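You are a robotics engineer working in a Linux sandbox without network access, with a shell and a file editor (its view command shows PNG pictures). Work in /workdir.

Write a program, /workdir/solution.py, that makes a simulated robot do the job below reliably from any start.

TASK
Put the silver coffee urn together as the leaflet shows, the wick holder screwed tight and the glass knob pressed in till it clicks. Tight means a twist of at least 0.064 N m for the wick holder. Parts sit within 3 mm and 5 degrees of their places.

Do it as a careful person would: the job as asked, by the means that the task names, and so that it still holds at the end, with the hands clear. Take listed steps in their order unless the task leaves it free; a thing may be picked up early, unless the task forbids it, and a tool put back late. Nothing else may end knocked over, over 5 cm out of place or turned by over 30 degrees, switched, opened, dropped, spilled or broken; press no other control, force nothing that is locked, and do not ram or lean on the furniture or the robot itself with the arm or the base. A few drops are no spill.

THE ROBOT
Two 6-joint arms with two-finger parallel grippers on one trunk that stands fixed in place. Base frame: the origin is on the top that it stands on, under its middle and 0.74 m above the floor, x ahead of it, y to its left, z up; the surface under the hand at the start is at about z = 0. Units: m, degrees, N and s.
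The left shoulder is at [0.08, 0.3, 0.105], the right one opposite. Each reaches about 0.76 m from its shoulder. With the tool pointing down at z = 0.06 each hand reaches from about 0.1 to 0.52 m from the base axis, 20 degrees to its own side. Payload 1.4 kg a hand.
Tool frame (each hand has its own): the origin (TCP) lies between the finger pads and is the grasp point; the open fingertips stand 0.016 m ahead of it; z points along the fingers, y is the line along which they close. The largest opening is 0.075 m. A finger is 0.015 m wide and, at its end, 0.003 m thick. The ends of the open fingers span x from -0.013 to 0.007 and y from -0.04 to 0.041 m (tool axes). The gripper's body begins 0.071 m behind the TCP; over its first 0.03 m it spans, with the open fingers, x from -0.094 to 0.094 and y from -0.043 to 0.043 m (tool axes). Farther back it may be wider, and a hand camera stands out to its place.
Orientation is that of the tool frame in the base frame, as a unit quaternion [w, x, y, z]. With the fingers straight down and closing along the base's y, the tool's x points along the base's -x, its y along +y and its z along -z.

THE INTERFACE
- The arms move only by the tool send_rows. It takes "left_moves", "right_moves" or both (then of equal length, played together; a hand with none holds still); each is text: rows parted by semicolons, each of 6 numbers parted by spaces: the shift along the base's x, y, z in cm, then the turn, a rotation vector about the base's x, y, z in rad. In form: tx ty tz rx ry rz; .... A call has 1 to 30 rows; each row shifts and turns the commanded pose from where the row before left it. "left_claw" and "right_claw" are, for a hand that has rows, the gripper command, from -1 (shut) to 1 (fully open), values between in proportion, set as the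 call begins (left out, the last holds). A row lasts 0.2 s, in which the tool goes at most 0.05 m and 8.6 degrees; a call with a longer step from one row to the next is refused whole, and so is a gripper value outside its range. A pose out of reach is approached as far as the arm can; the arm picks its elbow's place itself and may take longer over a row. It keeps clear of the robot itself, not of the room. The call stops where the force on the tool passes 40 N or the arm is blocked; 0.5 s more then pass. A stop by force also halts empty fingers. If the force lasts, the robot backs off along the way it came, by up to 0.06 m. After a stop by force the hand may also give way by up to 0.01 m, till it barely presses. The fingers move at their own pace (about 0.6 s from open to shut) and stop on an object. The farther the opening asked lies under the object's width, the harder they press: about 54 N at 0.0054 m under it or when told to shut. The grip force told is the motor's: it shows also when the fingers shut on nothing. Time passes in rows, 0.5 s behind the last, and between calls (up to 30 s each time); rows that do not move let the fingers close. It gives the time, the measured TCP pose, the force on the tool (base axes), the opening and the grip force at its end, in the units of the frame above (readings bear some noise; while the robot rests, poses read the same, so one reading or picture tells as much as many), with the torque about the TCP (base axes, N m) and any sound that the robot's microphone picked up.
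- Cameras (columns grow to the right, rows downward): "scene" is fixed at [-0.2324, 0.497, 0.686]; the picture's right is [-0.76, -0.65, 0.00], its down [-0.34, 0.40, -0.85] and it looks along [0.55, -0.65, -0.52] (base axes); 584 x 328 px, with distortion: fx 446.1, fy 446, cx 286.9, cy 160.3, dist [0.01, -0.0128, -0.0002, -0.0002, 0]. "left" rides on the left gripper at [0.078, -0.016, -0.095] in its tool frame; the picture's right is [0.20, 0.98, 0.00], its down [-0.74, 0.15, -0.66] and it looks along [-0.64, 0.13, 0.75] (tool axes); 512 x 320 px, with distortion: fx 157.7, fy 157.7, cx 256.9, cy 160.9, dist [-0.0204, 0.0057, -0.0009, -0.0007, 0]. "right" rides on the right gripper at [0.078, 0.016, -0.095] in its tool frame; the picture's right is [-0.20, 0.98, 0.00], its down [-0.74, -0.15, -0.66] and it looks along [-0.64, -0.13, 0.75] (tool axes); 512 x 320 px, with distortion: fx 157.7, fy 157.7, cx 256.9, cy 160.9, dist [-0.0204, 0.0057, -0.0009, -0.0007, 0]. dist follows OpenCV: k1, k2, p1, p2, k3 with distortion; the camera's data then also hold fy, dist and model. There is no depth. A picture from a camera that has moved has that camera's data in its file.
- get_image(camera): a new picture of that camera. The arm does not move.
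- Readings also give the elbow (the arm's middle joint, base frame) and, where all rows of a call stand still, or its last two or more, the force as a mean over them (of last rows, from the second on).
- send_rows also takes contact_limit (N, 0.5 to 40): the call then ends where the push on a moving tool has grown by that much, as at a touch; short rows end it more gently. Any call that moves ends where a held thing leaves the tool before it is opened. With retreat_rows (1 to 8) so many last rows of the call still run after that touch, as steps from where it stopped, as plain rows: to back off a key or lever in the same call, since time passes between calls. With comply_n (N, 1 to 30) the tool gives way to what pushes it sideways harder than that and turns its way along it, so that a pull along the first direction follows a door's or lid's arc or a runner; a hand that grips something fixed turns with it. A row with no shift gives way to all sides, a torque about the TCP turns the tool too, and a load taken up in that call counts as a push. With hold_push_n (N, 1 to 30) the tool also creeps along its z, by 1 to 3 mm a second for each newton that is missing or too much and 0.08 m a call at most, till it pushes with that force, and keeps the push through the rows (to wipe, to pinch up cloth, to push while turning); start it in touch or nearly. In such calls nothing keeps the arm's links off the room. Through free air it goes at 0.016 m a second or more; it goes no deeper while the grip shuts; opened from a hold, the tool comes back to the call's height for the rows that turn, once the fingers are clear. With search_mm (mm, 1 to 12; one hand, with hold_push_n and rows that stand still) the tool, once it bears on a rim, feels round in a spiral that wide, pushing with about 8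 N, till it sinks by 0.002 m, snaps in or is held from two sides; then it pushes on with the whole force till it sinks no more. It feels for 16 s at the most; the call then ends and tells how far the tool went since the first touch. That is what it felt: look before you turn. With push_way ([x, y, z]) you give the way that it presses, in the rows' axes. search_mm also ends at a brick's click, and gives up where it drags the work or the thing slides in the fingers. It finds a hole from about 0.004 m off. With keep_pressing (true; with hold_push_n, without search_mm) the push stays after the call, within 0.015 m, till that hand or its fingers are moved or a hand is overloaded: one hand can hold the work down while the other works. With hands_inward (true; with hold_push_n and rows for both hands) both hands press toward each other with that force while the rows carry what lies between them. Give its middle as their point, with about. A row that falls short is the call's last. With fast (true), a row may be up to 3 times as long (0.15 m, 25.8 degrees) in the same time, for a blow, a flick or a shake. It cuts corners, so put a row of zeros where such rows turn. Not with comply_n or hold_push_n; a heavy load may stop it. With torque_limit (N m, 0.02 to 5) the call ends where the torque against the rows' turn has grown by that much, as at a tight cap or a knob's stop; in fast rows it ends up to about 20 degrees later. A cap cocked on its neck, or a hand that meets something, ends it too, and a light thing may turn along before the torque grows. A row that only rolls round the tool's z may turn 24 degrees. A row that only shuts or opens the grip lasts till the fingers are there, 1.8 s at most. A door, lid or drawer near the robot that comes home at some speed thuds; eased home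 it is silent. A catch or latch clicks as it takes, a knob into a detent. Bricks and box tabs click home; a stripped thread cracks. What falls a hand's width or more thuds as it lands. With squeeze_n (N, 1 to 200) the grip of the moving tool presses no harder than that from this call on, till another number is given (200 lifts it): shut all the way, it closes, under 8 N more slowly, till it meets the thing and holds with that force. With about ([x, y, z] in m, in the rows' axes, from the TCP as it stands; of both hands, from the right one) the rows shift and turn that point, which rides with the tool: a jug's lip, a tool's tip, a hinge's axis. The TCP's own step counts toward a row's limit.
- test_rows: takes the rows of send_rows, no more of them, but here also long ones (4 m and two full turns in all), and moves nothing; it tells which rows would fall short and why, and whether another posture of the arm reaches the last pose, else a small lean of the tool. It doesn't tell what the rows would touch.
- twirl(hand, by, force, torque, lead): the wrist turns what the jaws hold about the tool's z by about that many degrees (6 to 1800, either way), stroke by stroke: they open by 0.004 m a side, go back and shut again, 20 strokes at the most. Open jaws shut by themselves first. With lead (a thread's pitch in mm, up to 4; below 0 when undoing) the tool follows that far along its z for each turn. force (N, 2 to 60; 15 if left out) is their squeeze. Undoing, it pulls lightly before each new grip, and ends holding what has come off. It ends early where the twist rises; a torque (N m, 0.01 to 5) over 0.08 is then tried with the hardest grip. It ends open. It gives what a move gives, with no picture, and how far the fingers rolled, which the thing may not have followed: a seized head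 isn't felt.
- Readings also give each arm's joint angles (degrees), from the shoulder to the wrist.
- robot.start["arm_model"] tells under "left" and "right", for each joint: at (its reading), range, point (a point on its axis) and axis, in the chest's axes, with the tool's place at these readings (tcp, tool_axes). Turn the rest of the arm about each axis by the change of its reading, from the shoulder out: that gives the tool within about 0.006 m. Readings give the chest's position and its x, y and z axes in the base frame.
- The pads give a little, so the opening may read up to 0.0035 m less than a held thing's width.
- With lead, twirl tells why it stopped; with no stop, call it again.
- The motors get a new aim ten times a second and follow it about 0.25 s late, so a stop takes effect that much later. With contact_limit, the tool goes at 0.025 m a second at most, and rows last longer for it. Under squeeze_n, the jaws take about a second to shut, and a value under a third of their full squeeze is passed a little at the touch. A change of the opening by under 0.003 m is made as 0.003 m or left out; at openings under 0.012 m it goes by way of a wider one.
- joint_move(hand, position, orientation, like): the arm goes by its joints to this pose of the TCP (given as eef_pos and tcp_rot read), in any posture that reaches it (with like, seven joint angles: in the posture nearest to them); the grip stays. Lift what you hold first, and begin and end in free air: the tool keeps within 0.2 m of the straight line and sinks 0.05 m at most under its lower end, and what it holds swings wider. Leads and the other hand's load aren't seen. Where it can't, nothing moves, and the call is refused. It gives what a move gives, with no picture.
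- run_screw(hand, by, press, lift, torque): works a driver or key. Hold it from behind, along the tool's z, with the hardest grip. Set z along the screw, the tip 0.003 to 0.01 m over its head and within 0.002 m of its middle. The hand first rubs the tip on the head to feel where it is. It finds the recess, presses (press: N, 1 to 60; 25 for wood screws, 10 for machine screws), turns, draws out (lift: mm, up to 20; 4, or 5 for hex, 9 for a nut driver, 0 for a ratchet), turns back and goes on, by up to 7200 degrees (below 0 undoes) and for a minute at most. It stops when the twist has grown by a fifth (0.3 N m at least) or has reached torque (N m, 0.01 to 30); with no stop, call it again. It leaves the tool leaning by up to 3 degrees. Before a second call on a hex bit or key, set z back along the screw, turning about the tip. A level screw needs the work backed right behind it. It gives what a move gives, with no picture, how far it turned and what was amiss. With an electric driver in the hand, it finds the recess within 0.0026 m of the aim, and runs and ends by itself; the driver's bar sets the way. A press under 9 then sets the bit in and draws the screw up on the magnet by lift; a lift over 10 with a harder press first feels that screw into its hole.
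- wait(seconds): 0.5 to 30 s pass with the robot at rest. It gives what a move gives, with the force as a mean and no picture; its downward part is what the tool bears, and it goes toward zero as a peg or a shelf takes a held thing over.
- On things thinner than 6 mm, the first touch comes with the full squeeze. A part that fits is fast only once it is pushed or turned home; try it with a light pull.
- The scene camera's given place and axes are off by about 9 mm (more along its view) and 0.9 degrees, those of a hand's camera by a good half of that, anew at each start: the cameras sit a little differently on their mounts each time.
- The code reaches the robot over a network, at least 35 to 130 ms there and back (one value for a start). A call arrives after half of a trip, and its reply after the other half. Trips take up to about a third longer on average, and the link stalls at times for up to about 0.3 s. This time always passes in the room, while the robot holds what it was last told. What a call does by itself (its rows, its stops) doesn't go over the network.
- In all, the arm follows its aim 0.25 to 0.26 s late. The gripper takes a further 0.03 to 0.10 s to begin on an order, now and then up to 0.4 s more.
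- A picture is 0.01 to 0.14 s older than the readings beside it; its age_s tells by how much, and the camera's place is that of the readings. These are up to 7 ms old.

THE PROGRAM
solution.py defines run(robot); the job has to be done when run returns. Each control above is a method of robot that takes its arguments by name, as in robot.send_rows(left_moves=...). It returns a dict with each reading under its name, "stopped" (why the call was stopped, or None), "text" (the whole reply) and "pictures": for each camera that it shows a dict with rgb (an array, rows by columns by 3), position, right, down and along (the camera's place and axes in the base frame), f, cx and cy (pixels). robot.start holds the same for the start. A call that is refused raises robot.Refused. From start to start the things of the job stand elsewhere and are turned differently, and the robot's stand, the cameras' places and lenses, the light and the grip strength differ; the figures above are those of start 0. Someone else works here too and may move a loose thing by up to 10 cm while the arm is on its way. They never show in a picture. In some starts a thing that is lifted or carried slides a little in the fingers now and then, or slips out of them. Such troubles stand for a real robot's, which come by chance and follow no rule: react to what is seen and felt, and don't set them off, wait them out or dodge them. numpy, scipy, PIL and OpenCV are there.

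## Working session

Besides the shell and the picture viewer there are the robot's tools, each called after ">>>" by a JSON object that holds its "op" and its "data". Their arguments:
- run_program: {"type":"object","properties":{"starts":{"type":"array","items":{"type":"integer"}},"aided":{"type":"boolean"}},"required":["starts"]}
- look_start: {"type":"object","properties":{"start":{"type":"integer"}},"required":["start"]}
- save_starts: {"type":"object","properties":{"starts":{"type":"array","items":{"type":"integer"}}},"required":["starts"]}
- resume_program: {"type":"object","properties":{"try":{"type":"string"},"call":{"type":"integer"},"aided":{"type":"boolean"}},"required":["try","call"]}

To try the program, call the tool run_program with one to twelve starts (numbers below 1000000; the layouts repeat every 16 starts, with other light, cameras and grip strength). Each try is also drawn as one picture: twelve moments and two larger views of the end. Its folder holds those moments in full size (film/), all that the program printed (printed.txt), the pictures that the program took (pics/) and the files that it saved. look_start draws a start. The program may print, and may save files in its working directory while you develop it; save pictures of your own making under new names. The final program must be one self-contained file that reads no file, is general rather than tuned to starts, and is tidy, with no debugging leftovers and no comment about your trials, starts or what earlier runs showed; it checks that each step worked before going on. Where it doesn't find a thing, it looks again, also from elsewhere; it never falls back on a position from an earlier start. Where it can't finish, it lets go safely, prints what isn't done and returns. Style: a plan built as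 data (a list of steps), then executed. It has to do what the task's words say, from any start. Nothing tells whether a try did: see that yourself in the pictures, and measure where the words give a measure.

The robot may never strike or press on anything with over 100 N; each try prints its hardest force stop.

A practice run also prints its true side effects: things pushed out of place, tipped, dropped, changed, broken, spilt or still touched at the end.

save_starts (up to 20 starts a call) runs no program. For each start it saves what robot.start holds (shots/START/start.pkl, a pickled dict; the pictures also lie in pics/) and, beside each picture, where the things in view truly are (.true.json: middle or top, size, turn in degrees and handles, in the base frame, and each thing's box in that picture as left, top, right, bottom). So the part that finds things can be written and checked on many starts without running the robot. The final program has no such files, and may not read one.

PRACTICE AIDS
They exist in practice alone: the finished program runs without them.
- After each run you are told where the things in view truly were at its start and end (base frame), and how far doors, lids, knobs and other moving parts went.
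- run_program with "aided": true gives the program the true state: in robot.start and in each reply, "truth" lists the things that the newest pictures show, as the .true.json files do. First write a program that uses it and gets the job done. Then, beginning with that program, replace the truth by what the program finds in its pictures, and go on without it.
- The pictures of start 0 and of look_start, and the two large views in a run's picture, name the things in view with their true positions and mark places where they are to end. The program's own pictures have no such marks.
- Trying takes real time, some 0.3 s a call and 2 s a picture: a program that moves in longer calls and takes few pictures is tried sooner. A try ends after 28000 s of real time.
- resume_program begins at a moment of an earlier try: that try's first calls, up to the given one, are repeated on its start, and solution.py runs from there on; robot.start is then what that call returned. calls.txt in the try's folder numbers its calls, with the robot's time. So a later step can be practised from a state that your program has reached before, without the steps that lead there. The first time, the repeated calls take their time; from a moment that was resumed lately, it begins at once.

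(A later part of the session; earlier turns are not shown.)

View /workdir/v/a.png

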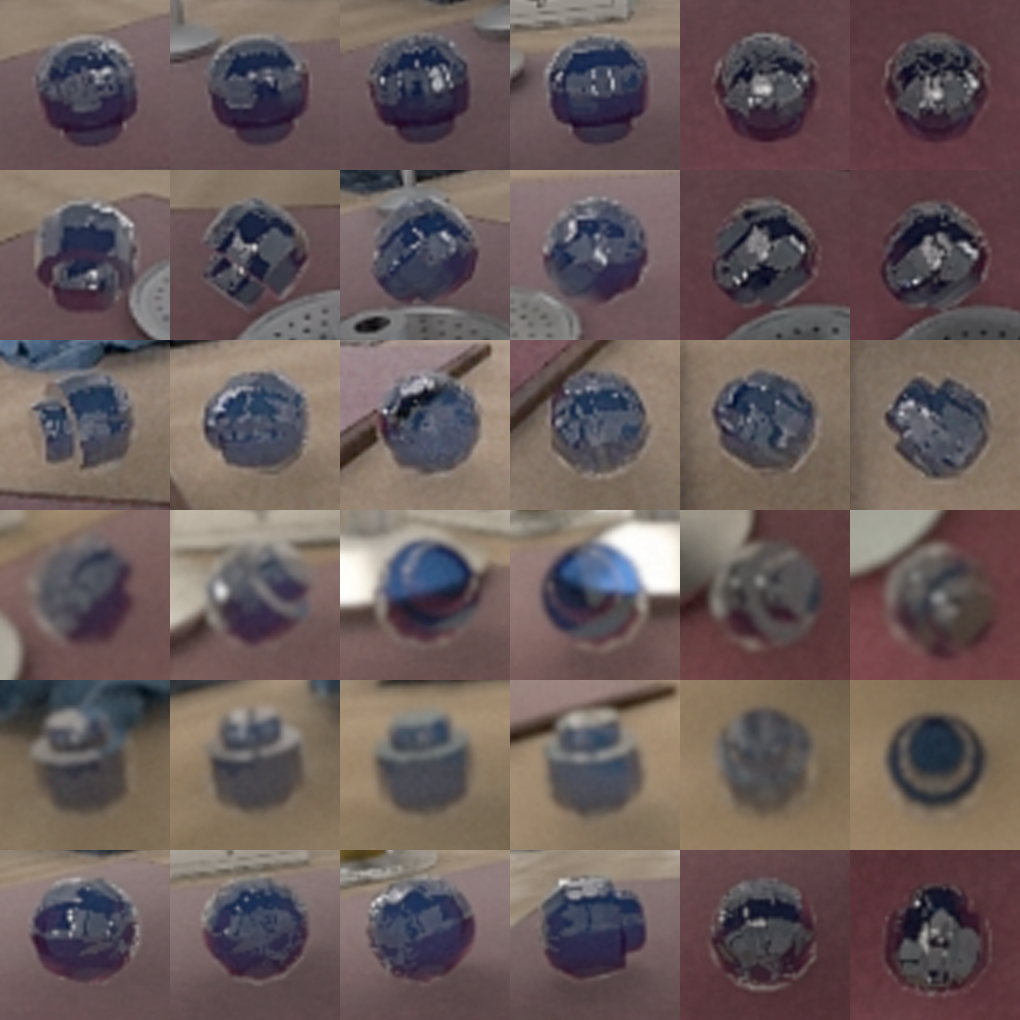

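```bash
cd /workdir; wc -l dev/*.py; cat mk.sh
```

```text
   232 dev/atlas.py
   166 dev/calib.py
    24 dev/e1.py
    30 dev/e2.py
    28 dev/e3.py
    21 dev/e4.py
    18 dev/e5.py
    45 dev/explore_base.py
   104 dev/fit.py
    21 dev/grip.py
   195 dev/hand.py
    89 dev/hand0.py
    80 dev/harness.py
     9 dev/head.py
   448 dev/job.py
   231 dev/job0.py
   157 dev/kin.py
   142 dev/plan.py
    86 dev/scan.py
   113 dev/scene.py
   141 dev/shapes.py
     9 dev/x1.py
    16 dev/x2.py
    17 dev/x3.py
    12 dev/x4.py
    23 dev/x5.py
    43 dev/x6.py
  2500 total
#!/bin/bash
# usage: mk.sh [-f] extra... -> solution.py ; -f = final (drops #LOG lines and the dev harness)
cd /workdir/dev; CORE="head kin calib grip shapes fit scan hand scene plan job"
if [ "$1" = "-f" ]; then for m in $CORE; do grep -v -e '#DEV$' -e '#LOG$' $m.py; done > /workdir/solution.py
else for m in $CORE harness "$@"; do grep -v '#DEV$' $m.py; done > /workdir/solution.py; fi
python3 -m py_compile /workdir/solution.py
```

```bash
cd /workdir; cat dev/head.py dev/kin.py dev/calib.py
```

```text
import re
from collections import namedtuple
from itertools import product

import cv2
import numpy as np
from scipy import ndimage, sparse
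from scipy.spatial.distance import cdist
from scipy.spatial.transform import Rotation
from head import *  #DEV

# ---------------------------------------------------------------- geometry
UP = np.array([0.0, 0.0, 1.0])
FINGERS_DOWN = np.diag([-1.0, 1.0, -1.0])


def rot(axis, degrees):
    c, s = np.cos(np.radians(degrees)), np.sin(np.radians(degrees))
    if axis == "x":
        return np.array([[1, 0, 0], [0, c, -s], [0, s, c]])
    if axis == "y":
        return np.array([[c, 0, s], [0, 1, 0], [-s, 0, c]])
    return np.array([[c, -s, 0], [s, c, 0], [0, 0, 1]])


def from_rotvec(v):
    return Rotation.from_rotvec(v).as_matrix()


def to_rotvec(m):
    return Rotation.from_matrix(m).as_rotvec()


def unit(v):
    v = np.asarray(v, float)
    return v / np.linalg.norm(v)


def frame(rotation=None, origin=(0.0, 0.0, 0.0)):
    t = np.eye(4)
    if rotation is not None:
        t[:3, :3] = rotation
    t[:3, 3] = origin
    return t


def inverse(t):
    return frame(t[:3, :3].T, -t[:3, :3].T @ t[:3, 3])


def apply(t, points):
    return np.asarray(points) @ t[:3, :3].T + t[:3, 3]


def wrap(degrees):
    return (degrees + 180.0) % 360.0 - 180.0


def lifted(pose, height):
    return frame(None, height * UP) @ pose


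def slant(a, b=np.eye(4)):
    """Degrees between the z axes of two poses."""
    return float(np.degrees(np.arccos(np.clip(a[:3, 2] @ b[:3, 2], -1, 1))))


def levelled(pose, up=UP):
    """The pose tipped about its origin until its z axis points up."""
    axis = np.cross(pose[:3, 2], up)
    angle = np.arctan2(np.linalg.norm(axis), pose[:3, 2] @ up)
    return frame(from_rotvec(angle * unit(axis + 1e-12 * pose[:3, 0])) @ pose[:3, :3], pose[:3, 3])


def tool_axes(heading, pitch=0.0):
    """Fingers down, then raised by pitch toward the heading; the jaws close level."""
    return rot("z", heading) @ rot("y", -pitch) @ FINGERS_DOWN


# -------------------------------------------------------------- kinematics
SIDE = {"left": 1.0, "right": -1.0}
UPPER_ARM, FOREARM, WRIST_DROP = 0.264, np.array([0.245, 0.0, 0.06]), 0.074
WRIST_TO_TCP = np.array([-0.044, 0.0, -0.1663])
JOINT_RANGE = np.array([[-148, 148], [-88, 118], [2, 175], [-88, 88], [-88, 88], [-118, 118]], float)


def arm_base(hand):
    return np.array([0.06, 0.3 * SIDE[hand], 0.105])


def joints_of(reading, hand):
    a, s = reading[hand + "_joint angles"], SIDE[hand]
    return np.array([-s * a[0], a[1], a[3], a[4], s * (a[5] - 90.0), s * a[6]])


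def links(hand, q):
    """Frames of shoulder, elbow, wrist pitch, wrist yaw, roll and tool."""
    shoulder = frame(rot("z", q[0]), arm_base(hand)) @ frame(rot("y", q[1]), (0.02, 0, 0))
    elbow = shoulder @ frame(rot("y", q[2] - 90), (0, 0, UPPER_ARM))
    pitch = elbow @ frame(rot("y", q[3] - 90), FOREARM)
    yaw = pitch @ frame(rot("x", q[4]), (0, 0, -WRIST_DROP))
    roll = yaw @ frame(rot("z", q[5]))
    return shoulder, elbow, pitch, yaw, roll, roll @ frame(FINGERS_DOWN, WRIST_TO_TCP)


def forward(hand, q):
    return links(hand, q)[-1]


def solve_joints(hand, tool):
    """Joint angles for a tool pose, or None where the arm is too short."""
    roll = tool[:3, :3] @ FINGERS_DOWN
    wrist = tool[:3, 3] - roll @ WRIST_TO_TCP - arm_base(hand)
    heading = np.degrees(np.arctan2(wrist[1], wrist[0]))
    local = rot("z", -heading) @ roll
    lean = np.degrees(np.arctan2(local[0, 2], local[2, 2]))
    side = -np.degrees(np.arcsin(np.clip(local[1, 2], -1, 1)))
    spin = np.degrees(np.arctan2(local[1, 0], local[1, 1]))
    x, _, z = rot("z", -heading) @ wrist + WRIST_DROP * rot("y", lean)[:, 2] - (0.02, 0, 0)
    fore, span = np.linalg.norm(FOREARM), np.hypot(x, z)
    if not abs(UPPER_ARM - fore) + 0.02 < span < UPPER_ARM + fore - 0.004:
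        return None
    shoulder = np.degrees(np.arctan2(x, z) - np.arccos((UPPER_ARM**2 + span**2 - fore**2) / (2 * UPPER_ARM * span)))
    bend = np.degrees(np.arccos((span**2 - UPPER_ARM**2 - fore**2) / (2 * UPPER_ARM * fore)))
    elbow = bend + np.degrees(np.arctan2(FOREARM[2], FOREARM[0]))
    return np.array([heading, shoulder, elbow, lean - shoulder - elbow + 180, side, spin])


def tool_reading(reading, hand):
    w, x, y, z = reading[hand + "_tcp_rot"]
    return frame(Rotation.from_quat([x, y, z, w]).as_matrix(), reading[hand + "_eef_pos"])


def jacobian(hand, q, point):
    """Shift of a point on the hand (m) and turn of the hand (rad) for each degree of each joint."""
    shoulder, elbow, pitch, yaw, roll, _ = links(hand, q)
    origins = np.array([arm_base(hand)] + [f[:3, 3] for f in (shoulder, elbow, pitch, yaw, roll)])
    axes = np.array([UP, shoulder[:3, 1], elbow[:3, 1], pitch[:3, 1], yaw[:3, 0], roll[:3, 2]])
    return np.radians(np.vstack([np.cross(axes, point - origins).T, axes.T]))


def gravity_torques(hand, q, load):
    """Rough torque (N m) of the links' weight, and of a held load (kg, place in the tool frame), at each joint."""
    shoulder, elbow, pitch, yaw, roll, tool = links(hand, q)
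    masses = [(1.2, apply(shoulder, (0, 0, 0.132))), (1.0, apply(elbow, (0.12, 0, 0.05))),
              (0.4, apply(pitch, (0, 0, -0.05))), (0.35, apply(yaw, (0, 0, -0.02))),
              (0.6, apply(roll, (-0.02, 0, -0.08))), (load[0], apply(tool, load[1]))]
    torques = np.zeros(6)
    for i, (mass, place) in enumerate(masses):
        torques[:i + 2] += np.degrees(-9.81 * mass * jacobian(hand, q, place)[2, :i + 2])
    return torques


def pose_gap(a, b):
    """Shift and rotation vector, in base axes, that take pose b to pose a."""
    return np.r_[a[:3, 3] - b[:3, 3], to_rotvec(a[:3, :3] @ b[:3, :3].T)]


def motor_angles(reading, hand):
    """Joint angles, sharpened by the finer reading of the tool's pose."""
    q = joints_of(reading, hand)
    tool = forward(hand, q)
    weight = np.repeat([1 / 0.00012, 1 / 0.001], 3)
    j = jacobian(hand, q, tool[:3, 3]) * weight[:, None]
    gap = pose_gap(tool_reading(reading, hand), tool) * weight
    return q + np.linalg.solve(j.T @ j + np.eye(6) / 0.045**2, j.T @ gap)
from kin import *  #DEV

# ------------------------------------------------------------------ cameras
def camera_pose(picture):
    u, _, vt = np.linalg.svd(np.array([picture["right"], picture["down"], picture["along"]]).T)
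    return frame(u @ vt, picture["position"])


class View:
    """A hand camera's picture, with the motors' state at the time."""

    def __init__(self, picture, arm, motors, flank, load, width):
        self.rgb = np.ascontiguousarray(picture["rgb"])
        self.size = np.array(self.rgb.shape[1::-1])
        self.focal = np.array([picture["f"], picture.get("fy", picture["f"])], float)
        self.middle = np.array([picture["cx"], picture["cy"]], float) - 0.5
        self.dist = np.array(picture.get("dist", np.zeros(5)), float)
        self.arm, self.motors, self.flank, self.width = arm, motors, flank, width
        self.torques = gravity_torques(arm.name, motors, load)
        self.slack = np.zeros(6)
        self.hidden = np.zeros(self.rgb.shape[:2], bool)
        self.place()

    def place(self):
        self.joints = self.motors + self.arm.bend(self.torques, self.flank) + self.slack
        self.tool = self.arm.foot @ forward(self.arm.name, self.joints)
        self.pose = self.tool @ self.arm.mount

    def pixels(self, points):
        """Pixels of points given in the camera's frame; far outside the picture if behind it."""
        depth = np.maximum(points[..., 2], 1e-3)
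        x, y = np.clip(points[..., 0] / depth, -9, 9), np.clip(points[..., 1] / depth, -9, 9)
        k1, k2, p1, p2, k3 = self.dist
        r2 = np.minimum(x * x + y * y, 4.5)
        radial = 1 + r2 * (k1 + r2 * (k2 + r2 * k3))
        u = x * radial + 2 * p1 * x * y + p2 * (r2 + 2 * x * x)
        v = y * radial + p1 * (r2 + 2 * y * y) + 2 * p2 * x * y
        return np.stack([u, v], -1) * self.focal + self.middle

    def project(self, points):
        return self.pixels(apply(inverse(self.pose), points))

    def sees(self, pixels, border=2):
        inside = np.all((pixels >= border) & (pixels <= self.size - 1 - border), axis=-1)
        column, row = np.moveaxis(np.clip(np.rint(pixels), 0, self.size - 1).astype(int), -1, 0)
        return inside & ~self.hidden[row, column]


# --------------------------------------------------------- self-calibration
NO_LOAD = (0.0, (0.0, 0.0, 0.0))
OFFSET, MOUNT, SAG, PLAY, FOOT = (slice(k, k + 6) for k in range(0, 30, 6))
ARM_PRIOR = np.r_[np.zeros(12), 0, 0.045, 0.07, 0.28, 0.9, 0.55, 0.125, 0.02, 0.005, 0.02, 0.05, 0.025, np.zeros(6)]
ARM_SPREAD = np.r_[2, 0.6, 0.6, 2.5, 2, 3, 0.0035, 0.0025, 0.007, [0.006] * 3, 1e-4, 0.025, 0.03, 0.1, 0.3, 0.3, [0.025] * 6, [0.008] * 3, 0.005, 0.005, 1e-5]
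JOINT_SLACK = np.array([0.04, 0.025, 0.025, 0.04, 0.05, 0.04])


class ArmModel:
    """What lies between the motors' readings and the true hand: offsets, sag, play and the camera's mount."""

    def __init__(self, name, start):
        self.name = name
        self.drawn_mount = inverse(tool_reading(start, name)) @ camera_pose(start["pictures"][name])
        self.params = ARM_PRIOR.copy()

    @property
    def mount(self):
        error = self.params[MOUNT]
        return self.drawn_mount @ frame(from_rotvec(error[3:]), error[:3])

    @property
    def foot(self):
        error, base = self.params[FOOT], arm_base(self.name)
        return frame(from_rotvec(error[3:]), base + error[:3]) @ frame(None, -base)

    def bend(self, torques, flank):
        return self.params[OFFSET] + self.params[SAG] * torques - self.params[PLAY] * flank


def stereographic_rays(columns, rows):
    x, y = (columns - 300.0) / 480.0, (rows - 210.0) / 480.0
    return np.stack([2 * x, 2 * y, 1 - x * x - y * y], -1) / (1 + x * x + y * y)[..., None]


def landmarks(view):
    """Rays and descriptors of SIFT features, found on a projection that keeps shapes up to the picture's edge."""
    pixels = view.pixels(stereographic_rays(*np.meshgrid(np.arange(600.0), np.arange(420.0)))).astype(np.float32)
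    grey = cv2.remap(cv2.cvtColor(view.rgb, cv2.COLOR_RGB2GRAY), pixels, None, cv2.INTER_CUBIC, None, cv2.BORDER_REPLICATE)
    usable = cv2.erode(np.uint8(view.sees(pixels)), np.ones((9, 9), np.uint8))
    sift = cv2.SIFT_create(1200, contrastThreshold=0.012, enable_precise_upscale=True)
    keys, codes = sift.detectAndCompute(grey, usable)
    keep = [i for i, key in enumerate(keys) if key.size < 14]
    if not keep:
        return np.zeros((0, 3)), np.zeros((0, 128), np.float32)
    return stereographic_rays(*np.array([keys[i].pt for i in keep]).T), np.sqrt(codes / codes.sum(1, keepdims=True))[keep]


def pair_up(a, b):
    """Indices of descriptors that are clearly each other's best match."""
    if min(len(a), len(b)) < 10:
        return np.zeros((2, 0), int)
    likeness = a @ b.T
    rows, best = np.arange(len(a)), likeness.argmax(1)
    first, mutual = likeness[rows, best], likeness.argmax(0)[best] == rows
    likeness[rows, best] = 0
    rows = rows[mutual & (1 - first < 0.55 * (1 - likeness.max(1)))]
    return np.array([rows, best[rows]])


def epipolar_miss(a, b, baseline):
    """Angle (rad) by which two rays from the ends of a baseline fail to meet."""
    across_a, across_b = np.cross(baseline, a), np.cross(baseline, b)
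    return np.sum(across_a * b, 1) / np.sqrt(np.sum(across_a**2 + across_b**2, 1) + 1e-8)


def calibrate(arms, views):
    """Fits the arms' models so that the rays to the same landmark meet; returns how many do for each arm."""
    marks = [landmarks(view) for view in views]
    ends, rays = [], []
    for i, j in zip(*np.triu_indices(len(views), 1)):
        gap = pose_gap(views[i].pose, views[j].pose)
        if np.linalg.norm(gap[:3]) > 0.015 and views[i].pose[:3, 2] @ views[j].pose[:3, 2] > 0.3:
            first, second = pair_up(marks[i][1], marks[j][1])
            if len(first) >= 12:
                ends.append(np.tile([i, j], (len(first), 1)))
                rays.append(np.stack([marks[i][0][first], marks[j][0][second]], 1))
    if not ends:
        return {arm.name: 0 for arm in arms}
    ends, rays = np.vstack(ends), np.vstack(rays)
    width, count = len(ARM_PRIOR), len(views)
    owner = np.array([arms.index(view.arm) for view in views])
    firmness = np.concatenate([ARM_SPREAD] * len(arms) + [JOINT_SLACK] * count)**-2.0
    columns = (6 * ends[:, :, None] + np.arange(6)).ravel()
    for scale in (0.03, 0.02, 0.012, 0.008, 0.005, 0.004, 0.003, 0.002, 0.002, 0.0015, 0.0015, 0.0015):
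        poses = np.array([view.pose for view in views])[ends]
        a, b = np.einsum("nkij,nkj->kni", poses[..., :3, :3], rays)
        baseline = poses[:, 1, :3, 3] - poses[:, 0, :3, 3]
        miss = epipolar_miss(a, b, baseline)
        slopes = np.zeros((len(miss), 12))
        for k, nudge in enumerate(1e-6 * np.eye(3)):
            slopes[:, 6 + k] = (epipolar_miss(a, b, baseline + nudge) - miss) / 1e-6
            slopes[:, 3 + k] = (epipolar_miss(a + np.cross(nudge, a), b, baseline) - miss) / 1e-6
            slopes[:, 9 + k] = (epipolar_miss(a, b + np.cross(nudge, b), baseline) - miss) / 1e-6
        slopes[:, :3] = -slopes[:, 6:9]
        weight = 1 / (1 + (miss / (2 * scale))**2) / (2 * scale)
        by_pose = sparse.csr_matrix(((slopes * weight[:, None]).ravel(), columns, 12 * np.arange(len(miss) + 1)), (len(miss), 6 * count))
        chain = np.zeros((6 * count, len(firmness)))
        for k, view in enumerate(views):
            eye = apply(inverse(view.arm.foot), view.pose[:3, 3])
            j = jacobian(view.arm.name, view.joints, eye)
            own = chain[6 * k:6 * k + 6, owner[k] * width:(owner[k] + 1) * width]
            own[:, OFFSET], own[:, SAG], own[:, PLAY] = j, j * view.torques, -j * view.flank
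            own[:, MOUNT] = np.kron(np.eye(2), view.pose[:3, :3])
            own[:, FOOT] = np.eye(6)
            own[:3, FOOT][:, 3:] = np.cross(np.eye(3), eye - arm_base(view.arm.name)).T
            chain[6 * k:6 * k + 6, len(arms) * width + 6 * k:][:, :6] = j
        drift = np.concatenate([arm.params - ARM_PRIOR for arm in arms] + [view.slack for view in views])
        info = chain.T @ (by_pose.T @ by_pose).toarray() @ chain + np.diag(firmness)
        change = -np.linalg.solve(info, chain.T @ (by_pose.T @ (miss * weight)) + firmness * drift)
        for k, arm in enumerate(arms):
            arm.params += change[k * width:(k + 1) * width]
        for view, slack in zip(views, change[len(arms) * width:].reshape(-1, 6)):
            view.slack += slack
            view.place()
    calibrate.info, calibrate.miss, calibrate.ends, calibrate.rays = info, miss, ends, rays  #DEV
    meeting = owner[ends[np.abs(miss) < 0.003]]
    return {arm.name: int(np.sum(meeting == k)) for k, arm in enumerate(arms)}
```

```bash
cd /workdir; cat dev/grip.py dev/shapes.py dev/fit.py dev/scan.py
```

```text
from calib import *  #DEV

# ------------------------------------------------------------ gripper shape
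FINGER_SECTIONS = np.array([[16, -6, 6, 2.5], [8, -12, 7, 3], [-10, -22, 7, 5.5], [-52, -60, 9, 22], [-72, -85, 10, 24]]) / 1000
PALM = np.array([[x, y, z] for x, y in ((-0.094, -0.045), (-0.094, 0.045), (0.012, -0.045), (0.012, 0.045), (0.029, -0.033), (0.029, 0.033))
                 for z in (-0.071, -0.101)])


def finger_corners(width, side):
    """Corners of the finger's cross-sections, from the tip up, in the tool's frame."""
    return np.array([[[x, side * (width / 2 + y), z] for x in (far, near) for y in (0, thick)]
                     for z, far, near, thick in FINGER_SECTIONS])


def gripper_mask(view):
    mask, to_camera = np.zeros(view.rgb.shape[:2], np.uint8), inverse(view.arm.mount)
    solids = [PALM] + [corners[k:k + 2].reshape(-1, 3) for corners in (finger_corners(view.width, -1), finger_corners(view.width, 1))
                       for k in range(len(FINGER_SECTIONS) - 1)]
    for solid in solids:
        cv2.fillConvexPoly(mask, cv2.convexHull(np.int32(16 * view.pixels(apply(to_camera, solid)))), 1, shift=4)
    return cv2.dilate(mask, cv2.getStructuringElement(cv2.MORPH_ELLIPSE, (7, 7))) > 0
from grip import *  #DEV

# -------------------------------------------------------------- part shapes
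# Half sections (radius, height, and how well the corner shows as a line), in mm, anticlockwise.
SECTIONS = {
    "plinth": [[(0, 0, 0), (60.6, 0, 0), (61.3, 5.1, 1), (59.2, 8, 0), (43.3, 8, 0), (43.3, 11.8, 1), (41.4, 14, 1), (25.1, 14, 1),
                (23.1, 11.8, 1), (23, 8, 0), (0, 8, 0)]],
    "burner": [[(0, 0, 0), (22.4, 0, 0), (22.3, 16.6, 0.5), (20.2, 18.7, 0), (5, 20.7, 0), (4.7, 30, 0.5), (0, 30, 0)]],
    "wick holder": [[(0, 0, 0), (13, 0, 0), (13.1, 10, 1), (4.5, 13, 0), (4.5, 16, 0), (3.8, 16, 0), (3.8, 20.7, 0), (0, 21, 0)]],
    "stand": [[(44.2, 0, 0), (49.4, 0, 0), (49, 5.3, 1), (43.8, 5.5, 1)],
              [(30.3, 49, 0), (35.4, 49.3, 0), (36, 62, 1), (32, 62, 0.5), (30.5, 59.5, 1)]],
    "pot": [[(0, 0, 0), (29.8, 0, 0), (30, 5, 0), (35.7, 5, 0), (41.4, 22, 0), (42, 77, 0), (43.5, 78.3, 0), (42.9, 80, 0),
             (42.9, 86.7, 1), (39.7, 86.6, 1), (39.8, 18, 0), (30, 12, 0), (18.8, 3, 1), (0, 3, 0)]],
    "stem": [[(0, 0, 0), (17.3, 0.7, 0), (18, 3, 1), (2.6, 11, 0), (2.6, 37.5, 0), (8.4, 37.8, 0), (9, 40, 1), (2.6, 40, 0),
              (2.6, 87, 0), (1.1, 90, 0), (0, 90, 0)]],
    "basket": [[(3, 0, 0), (29.7, 0, 0), (30, 32, 1), (28.1, 32, 1), (28, 2, 0), (6.4, 2, 0), (6.5, 32, 1), (3.1, 32, 1)]],
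    "spreader": [[(3, 0, 0), (30.8, 0, 0), (31.1, 3, 1), (6.5, 3, 0), (6.5, 13, 1), (3, 13, 1)]],
    "lid": [[(0, 0, 0), (38.7, 0, 0), (39, 4, 0), (43, 4.2, 0), (43.5, 6.8, 1), (13.2, 22.2, 0), (13.4, 32.8, 1), (9.9, 32.8, 1),
             (9.5, 24, 0), (0, 24, 0)]],
    "knob": [[(0, 0, 0), (8.2, 0, 0), (8.2, 7, 0), (13.3, 7, 0), (13.3, 20, 0), (8.2, 27, 0), (0, 27, 0)]],
}
# Legs, handles and tap: thickness (radius), bearings about the axis, and middle line (radius, height).
TUBES = {
    "stand": [(2.8, (45, 135, 225, 315), [(38, 52), (40.5, 46), (44.5, 38), (44, 28), (43, 18), (45, 11), (46.5, 5)])],
    "pot": [(3.3, (90, 270), [(44.5, 71), (51, 76), (55, 79), (63, 76), (66, 68), (65, 57.5), (61, 50), (54, 42), (45, 36)]),
            (3.0, (0,), [(44, 23.5), (62, 23), (70, 20), (73, 14)]),
            (2.2, (0,), [(56.5, 28), (56.5, 42.5)])],
}
FOLD = {"stand": 90, "pot": 360}


def along_line(corners, spacing):
    """Evenly spaced points on a polyline, and its direction there."""
    run = np.r_[0, np.cumsum(np.linalg.norm(np.diff(corners, axis=0), axis=1))]
    marks = np.linspace(0, run[-1], int(run[-1] / spacing) + 2)
    points = np.column_stack([np.interp(marks, run, column) for column in np.transpose(corners)])
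    way = np.gradient(points, axis=0)
    return points, way / np.linalg.norm(way, axis=1, keepdims=True)


class Shape:
    """A solid of revolution about z, with the tubes that stand out from it."""

    def __init__(self, name):
        loops = [np.array(loop, float) * (0.001, 0.001, 1) for loop in SECTIONS[name]]
        self.corner, self.marked = np.vstack(loops)[:, :2], np.vstack(loops)[:, 2]
        self.side = np.vstack([np.roll(loop, -1, 0) - loop for loop in loops])[:, :2]
        self.length = np.linalg.norm(self.side, axis=1)
        self.normal = self.side[:, ::-1] * (1, -1) / self.length[:, None]
        before = np.concatenate([np.roll(block, 1) for block in np.split(np.arange(len(self.side)), np.cumsum([len(l) for l in loops])[:-1])])
        self.normal_before = self.normal[before]
        self.convex = np.sum(self.normal_before * self.side, 1) < 0
        self.real = self.corner[:, 0] + np.abs(self.side[:, 0]) > 0
        self.radius, self.height = self.corner.max(0)
        self.middle = np.array([0, 0, self.height / 2])

        tubes = [np.zeros((0, 7))]
        for thickness, bearings, line in TUBES.get(name, ()):
            for bearing in bearings:
                points, way = along_line(np.insert(np.array(line) / 1000, 1, 0, axis=1) @ rot("z", -bearing), 0.003)
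                tubes.append(np.column_stack([points, way, np.full(len(points), thickness / 1000)]))
        self.tube, self.tube_way, self.tube_radius = np.split(np.vstack(tubes), (3, 6), axis=1)

        solid = np.zeros((800, 400), np.uint8)
        cv2.fillPoly(solid, [np.int32(16 * (loop[:, :2] / 0.0005 + (0, 300))) for loop in loops], 1, shift=4)
        self.field = 0.0005 * (ndimage.distance_transform_edt(1 - solid) - ndimage.distance_transform_edt(solid))
        flat = np.vstack([along_line(loop[:, :2], 0.012)[0] for loop in loops] + [self.corner[self.convex]])
        self.skin = np.vstack([[r * rot("z", angle)[0] + z * UP for angle in np.linspace(0, 360, int(r / 0.002) + 1, endpoint=False)]
                               for r, z in flat] + [self.tube[::2]])
        self.skin_radius = np.r_[np.zeros(len(self.skin) - len(self.tube[::2])), self.tube_radius[::2, 0]]

    def distance(self, points):
        """From points in the shape's frame to its surface; below zero inside."""
        cell = np.array([points[:, 2] / 0.0005 + 300, np.hypot(points[:, 0], points[:, 1]) / 0.0005])
        gap = ndimage.map_coordinates(self.field, cell, order=1, mode="nearest")
        near = np.flatnonzero(gap < 0.06)
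        if len(self.tube) and len(near):
            gap[near] = np.minimum(gap[near], np.min(cdist(points[near], self.tube[::2]) - self.tube_radius[::2, 0], 1))
        return gap

    def blocks(self, points, eye):
        """Which of the lines from points to an eye (both in the shape's frame) pass through the solid."""
        ray = (eye - points)[:, None, :]
        corner, side, (nr, nz) = self.corner[self.real], self.side[self.real], self.normal[self.real].T
        p = points[:, None, :]
        level, climb = nr * corner[:, 0] + nz * (corner[:, 1] - p[..., 2]), nz * ray[..., 2]
        a = nr**2 * np.sum(ray[..., :2]**2, -1) - climb**2
        b = nr**2 * np.sum(ray[..., :2] * p[..., :2], -1) + level * climb
        c = nr**2 * np.sum(p[..., :2]**2, -1) - level**2
        root = np.sqrt(np.maximum(b * b - a * c, 0))
        t = (-b + np.stack([root, -root])) / np.where(np.abs(a) < 1e-14, 1e-14, a)
        hit = p + t[..., None] * ray
        dr, dz = np.hypot(hit[..., 0], hit[..., 1]) - corner[:, 0], hit[..., 2] - corner[:, 1]
        along = (dr * side[:, 0] + dz * side[:, 1]) / np.sum(side**2, 1)
        return np.any((t > 0) & (t < 1) & (along >= 0) & (along <= 1) & (np.abs(dr * nr + dz * nz) < 1e-5), (0, 2))

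    def edges(self, eye, spacing):
        """Points, tangents and weights of the outline and of the marked corners that an eye sees."""
        range_, bearing = np.hypot(eye[0], eye[1]), np.arctan2(eye[1], eye[0])
        rings = np.flatnonzero((self.corner[:, 0] > 0.002) & (self.convex | (self.marked > 0)))
        counts = np.maximum(2 * np.pi * self.corner[rings, 0] / spacing, 8).astype(int)
        ring = np.repeat(rings, counts)
        turn = np.concatenate([(np.arange(n) + 0.5) * 2 * np.pi / n for n in counts])
        sight = np.column_stack([range_ * np.cos(turn), np.full(len(turn), eye[2])]) - self.corner[ring]
        front, front_before = np.sum(sight * self.normal[ring], 1) > 0, np.sum(sight * self.normal_before[ring], 1) > 0
        weight = np.where(front != front_before, 1.0 * self.convex[ring], self.marked[ring] * front)
        lift = self.normal[ring] + self.normal_before[ring]

        nr, nz = self.normal.T
        grazing = (nr * self.corner[:, 0] - nz * (eye[2] - self.corner[:, 1])) / np.where(np.abs(nr * range_) < 1e-9, 1e-9, nr * range_)
        walls = np.flatnonzero((np.abs(grazing) < 0.97) & (nr > 0.01) & self.real)
        counts = np.rint(self.length[walls] / spacing).astype(int)
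        wall = np.tile(np.repeat(walls, counts), 2)
        share = np.tile(np.concatenate([np.zeros(0)] + [(np.arange(n) + 0.5) / n for n in counts]), 2)
        wall_turn = np.arccos(grazing[wall]) * np.repeat([1, -1], len(wall) // 2)

        turn = bearing + np.r_[turn, wall_turn]
        out = np.column_stack([np.cos(turn), np.sin(turn)])

        def spun(flat):
            return np.column_stack([out * flat[:, :1], flat[:, 1]])
        points = spun(np.vstack([self.corner[ring], self.corner[wall] + share[:, None] * self.side[wall]]))
        tangents = spun(np.vstack([0 * lift, self.side[wall] / self.length[wall, None]]))
        tangents[:len(ring), :2] = out[:len(ring), ::-1] * (-1, 1)
        weight = np.r_[weight, np.ones(len(wall))]
        keep = np.flatnonzero(weight > 0)
        keep = keep[~self.blocks((points + 0.0003 * spun(np.vstack([lift, self.normal[wall]])))[keep], eye)]
        self.source = np.r_[ring, wall][keep], np.r_[0 * ring, share][keep], out[keep]  #DEV
        return points[keep], tangents[keep], weight[keep]

    def tube_edges(self, eye):
        """Points and tangents of the tubes' outlines."""
        aside = np.cross(self.tube_way, eye - self.tube)
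        aside *= self.tube_radius / np.linalg.norm(aside, axis=1, keepdims=True)
        points, tangents = np.vstack([self.tube + aside, self.tube - aside]), np.vstack([self.tube_way] * 2)
        keep = ~self.blocks(points, eye)
        return points[keep], tangents[keep]


SHAPES = {name: Shape(name) for name in SECTIONS}
MASS = {"burner": 0.06, "wick holder": 0.01, "stand": 0.13, "pot": 0.32, "stem": 0.03, "basket": 0.05, "spreader": 0.02, "lid": 0.085, "knob": 0.02}
from shapes import *  #DEV

# ------------------------------------------------------------- pose fitting
def prepare(view):
    """Adds the gripper's mask and the colour gradients, in units of what counts as a clear edge."""
    view.hidden = gripper_mask(view)
    smooth = cv2.GaussianBlur(view.rgb.astype(np.float32), (0, 0), 0.6)
    dx, dy = cv2.Scharr(smooth, -1, 1, 0) / 32, cv2.Scharr(smooth, -1, 0, 1) / 32
    tensor = np.dstack([(dx * dx).sum(2), (dx * dy).sum(2), (dy * dy).sum(2)])
    grain = np.percentile(tensor[..., 0] + tensor[..., 2], 30)
    view.tensor = tensor / np.float32(9 * grain + 25)
    return view


def edge_strength(view, pixels, normals):
    """How strongly the colour changes across, rather than along, a line through the pixels."""
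    xx, xy, yy = np.moveaxis(cv2.remap(view.tensor, pixels.astype(np.float32), None, cv2.INTER_CUBIC), -1, 0)
    nx, ny = normals[..., 0], normals[..., 1]
    across = xx * nx * nx + 2 * xy * nx * ny + yy * ny * ny
    return np.sqrt(np.maximum(across - 3 * (xx + yy - across), 0))


def outline(shape, pose, view, eye, screens=()):
    """Edge points of a shape that a camera at eye can see; screens are other solids in the base frame."""
    local = apply(inverse(pose), eye[:3, 3])
    points, tangents, weight = shape.edges(local, 2.5 * np.linalg.norm(local - shape.middle) / view.focal[0])
    ahead = apply(inverse(eye) @ pose, points)
    keep = view.sees(view.pixels(ahead), 3) & (ahead[:, 2] > 0.02)
    for other, place in screens:
        to_other = inverse(place) @ view.pose
        sight, centre = unit(ahead.mean(0)) if keep.any() else UP, apply(inverse(to_other), other.middle)
        if keep.any() and np.linalg.norm(np.cross(sight, centre)) < 2 * (other.radius + other.height + shape.radius):
            keep[keep] = ~other.blocks(apply(to_other, ahead[keep]), to_other[:3, 3])
    outline.keep = keep  #DEV
    return points[keep], tangents[keep], weight[keep]


def drawn(view, to_camera, points, tangents):
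    """Pixels of edge points, and the edge's normals in the picture."""
    ahead = apply(to_camera, points)
    pixels = view.pixels(ahead)
    run = view.pixels(ahead + 1e-5 * tangents @ to_camera[:3, :3].T) - pixels
    return pixels, run[:, ::-1] * (1, -1) / (np.linalg.norm(run, axis=1, keepdims=True) + 1e-12)


def match_edges(view, to_camera, points, tangents, reach):
    """For each model point: the edge's normal in the picture, the way (px) to the best edge near it, and its merit."""
    pixels, normals = drawn(view, to_camera, points, tangents)
    steps = np.arange(-np.ceil(5 * reach) - 1, np.ceil(5 * reach) + 2) / 2
    probes = pixels[:, None] + steps[:, None] * normals[:, None]
    strength = edge_strength(view, probes, normals[:, None]) * view.sees(probes, 0)
    left, mid, right = strength[:, :-2], strength[:, 1:-1], strength[:, 2:]
    way = steps[1:-1] + 0.25 * (left - right) / np.minimum(left - 2 * mid + right, -1e-6)
    merit = np.where((mid > left) & (mid >= right), mid**2 / (1 + mid**2) * np.exp(-0.5 * np.minimum((way / reach)**2, 50)), 0)
    rows, best = np.arange(len(points)), merit.argmax(1)
    return normals, np.clip(way[rows, best], steps[0], steps[-1]), merit[rows, best]


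class Fit:
    """A shape's pose, drawn to the edges in some views and held back by a prior."""

    def __init__(self, shape, pose, views, spread, screens=(), held=False, reaches=(2.5, 1.8, 1.2, 0.9, 0.7, 0.7)):
        eyes = [view.arm.mount if held else view.pose for view in views]
        firmness = np.diag(np.asarray(spread, float)**-2.0) if np.ndim(spread) == 1 else spread
        self.pose, drift = pose, np.zeros(6)
        for k, reach in enumerate(reaches):
            if k % 3 == 0:
                outlines = [outline(shape, self.pose, view, eye, screens) for view, eye in zip(views, eyes)]
            centre = apply(self.pose, shape.middle)
            self.info, pull = firmness.copy(), -firmness @ drift
            self.merits, self.sizes = np.zeros(len(views)), np.zeros(len(views))
            for i, (view, eye, (points, tangents, weight)) in enumerate(zip(views, eyes, outlines)):
                if len(points) < 6:
                    continue
                normals, way, merit = match_edges(view, inverse(eye) @ self.pose, points, tangents, reach)
                placed = apply(self.pose, points)
                ahead = apply(inverse(eye), placed)
                slope = np.column_stack([normals, -np.sum(normals * ahead[:, :2], 1) / ahead[:, 2]]) * view.focal[0] / ahead[:, 2:]
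                slope = slope @ eye[:3, :3].T
                slope = np.hstack([slope, np.cross(placed - centre, slope)])
                trust = weight * merit / (reach + 0.3)**2
                self.info += slope.T @ (slope * trust[:, None])
                pull += slope.T @ (trust * way)
                self.merits[i], self.sizes[i] = weight @ merit, weight.sum()
            step = np.linalg.solve(self.info, pull)
            drift += step
            self.pose = frame(from_rotvec(step[3:]), centre + step[:3]) @ frame(None, -centre) @ self.pose
        self.score = self.merits.sum() / (self.sizes.sum() + 10)


def fit_turn(shape, pose, views, angles):
    """The pose turned about its axis, by one of the angles, so that its tubes lie on edges."""
    def score(angle):
        found, seen = 0.0, 10.0
        for view in views:
            to_camera = inverse(view.pose) @ pose @ frame(rot("z", angle))
            points, tangents = shape.tube_edges(inverse(to_camera)[:3, 3])
            if len(points):
                pixels, normals = drawn(view, to_camera, points, tangents)
                strength, shown = edge_strength(view, pixels[None], normals[None])[0], view.sees(pixels)
                found, seen = found + shown @ (strength**2 / (1 + strength**2)), seen + shown.sum()
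        return found / seen
    best = max(angles, key=score)
    return pose @ frame(rot("z", max(best + np.arange(-2, 2.1, 0.5), key=score)))
from fit import *  #DEV

# ------------------------------------------------------------ finding parts
BOARD = 0.008
DIRECTIONS, BRASS, COOL = 8, 8, 9
TINTS = {"burner": (BRASS, 0.012, 0.012), "wick holder": (BRASS, 0.006, 0.009), "knob": (COOL, 0.014, 0.007)}
TILE, GRID = 0.075, 0.0025


def clue_maps(view):
    """Undistorted maps of the lines in each direction, of brass and of cool colour."""
    if not hasattr(view, "clues"):
        grid = np.dstack(np.meshgrid(np.arange(view.size[0]), np.arange(view.size[1])))
        pixels = view.pixels(np.dstack([(grid - view.middle) / view.focal, np.ones(grid.shape[:2])])).astype(np.float32)
        usable = np.float32(view.sees(pixels))
        maps = []
        for angle in np.arange(DIRECTIONS) * np.pi / DIRECTIONS:
            strength = edge_strength(view, pixels, np.float32([np.cos(angle), np.sin(angle)]))
            line = usable * strength**2 / (1 + strength**2)
            maps.append(cv2.GaussianBlur(line, (0, 0), 0.8) - 0.9 * cv2.GaussianBlur(line, (0, 0), 4))
        red, green, blue = np.moveaxis(cv2.remap(cv2.GaussianBlur(view.rgb.astype(np.float32), (0, 0), 1), pixels, None, cv2.INTER_LINEAR), -1, 0)
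        total = red + green + blue + 30
        maps += [np.clip(((green - blue) / total - 0.1) / 0.06, 0, 1), np.clip(((blue - red) / total + 0.1) / 0.07, 0, 1)]
        view.clues, view.usable = np.float16(np.array(maps) * usable), usable
    return view.clues, view.usable


def gather(view, points, layers, shifts):
    """The clues under the points, and whether they are in sight, for each shift of them all."""
    clues, usable = clue_maps(view)
    lens = np.array([[view.focal[0], 0, view.middle[0] + 0.5], [0, view.focal[1], view.middle[1] + 0.5], [0, 0, 1]]) @ view.pose[:3, :3].T
    u, v, w = np.float32(lens @ (points - view.pose[:3, 3]).T)[:, None, :] + np.float32(lens @ shifts.T)[:, :, None]
    w = 1 / np.maximum(w, 0.01)
    index = np.clip(v * w, 0, view.size[1] - 1).astype(np.int32) * view.size[0] + np.clip(u * w, 0, view.size[0] - 1).astype(np.int32)
    return clues.take(index + layers * usable.size).astype(np.float32), usable.take(index)


def tint_score(name, pose, views, shifts=np.zeros((1, 3))):
    """How far the part's colour is found inside it, and not around it."""
    if name not in TINTS:
        return np.ones(len(shifts))
    layer, height, radius = TINTS[name]
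    circle = np.array([rot("z", angle)[0] for angle in range(0, 360, 45)])
    inside = apply(pose, radius * circle + height * UP)
    around = apply(pose, height * UP) + (SHAPES[name].radius + 0.009) * circle
    found, seen = np.sum([gather(view, np.vstack([inside, around]), layer, shifts) for view in views], 0).reshape(2, -1, 2, 8).sum(3)
    return np.maximum((found / (seen + 2)) @ (1, -1), 0)


def best_views(views, point, count, limit=0.42):
    """The views that see a point from nearest by and most from above."""
    def cost(view):
        sight = view.pose[:3, 3] - point
        halo = view.project(point + 0.025 * np.vstack([np.eye(3)[:2], -np.eye(3)[:2], 0 * UP]))
        return np.linalg.norm(sight) * (1.4 - 0.4 * unit(sight)[2]) / max(view.sees(halo).mean(), 0.01)**0.7
    return [view for price, _, view in sorted((cost(v), k, v) for k, v in enumerate(views))[:count] if price < limit]


def scan(name, rest, tiles):
    """Likely poses of a part, best first: the pose rest, shifted over tiles given as (middle, views)."""
    shape, found = SHAPES[name], []
    steps = np.arange(-TILE / 2, TILE / 2, GRID)
    shifts = np.array([[x, y, 0] for x in steps for y in steps])
    for middle, views in tiles:
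        pose = frame(None, (*middle, 0)) @ rest
        tint = tint_score(name, pose, views, shifts)
        if tint.max() < 0.25:
            continue
        total, count = np.zeros(len(shifts)), np.full(len(shifts), 40.0)
        for view in views:
            points, tangents, _ = shape.edges(apply(inverse(pose), view.pose[:3, 3]), shape.radius / 8)
            every = max(1, len(points) // 50)
            points, tangents = apply(pose, points[::every]), tangents[::every] @ pose[:3, :3].T
            run = view.project(points + 1e-4 * tangents) - view.project(points)
            layers = np.rint(np.arctan2(-run[:, 0], run[:, 1]) / np.pi * DIRECTIONS).astype(np.int32) % DIRECTIONS
            clues, seen = gather(view, points, layers, shifts)
            total, count = total + clues.sum(1), count + seen.sum(1)
        score = (total / count + 0.1 * (name in TINTS)) * tint
        found.append((score.max(), frame(None, shifts[score.argmax()]) @ pose))
    return sorted(found, key=lambda item: -item[0])


def tiles_over(views, low, high):
    middles = [(x, y) for x in np.arange(low[0] + TILE / 2, high[0] + TILE / 2, TILE) for y in np.arange(low[1] + TILE / 2, high[1] + TILE / 2, TILE)]
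    tiles = [(middle, best_views(views, np.r_[middle, 0.02], 4)) for middle in middles]
    return [tile for tile in tiles if tile[1]]
```

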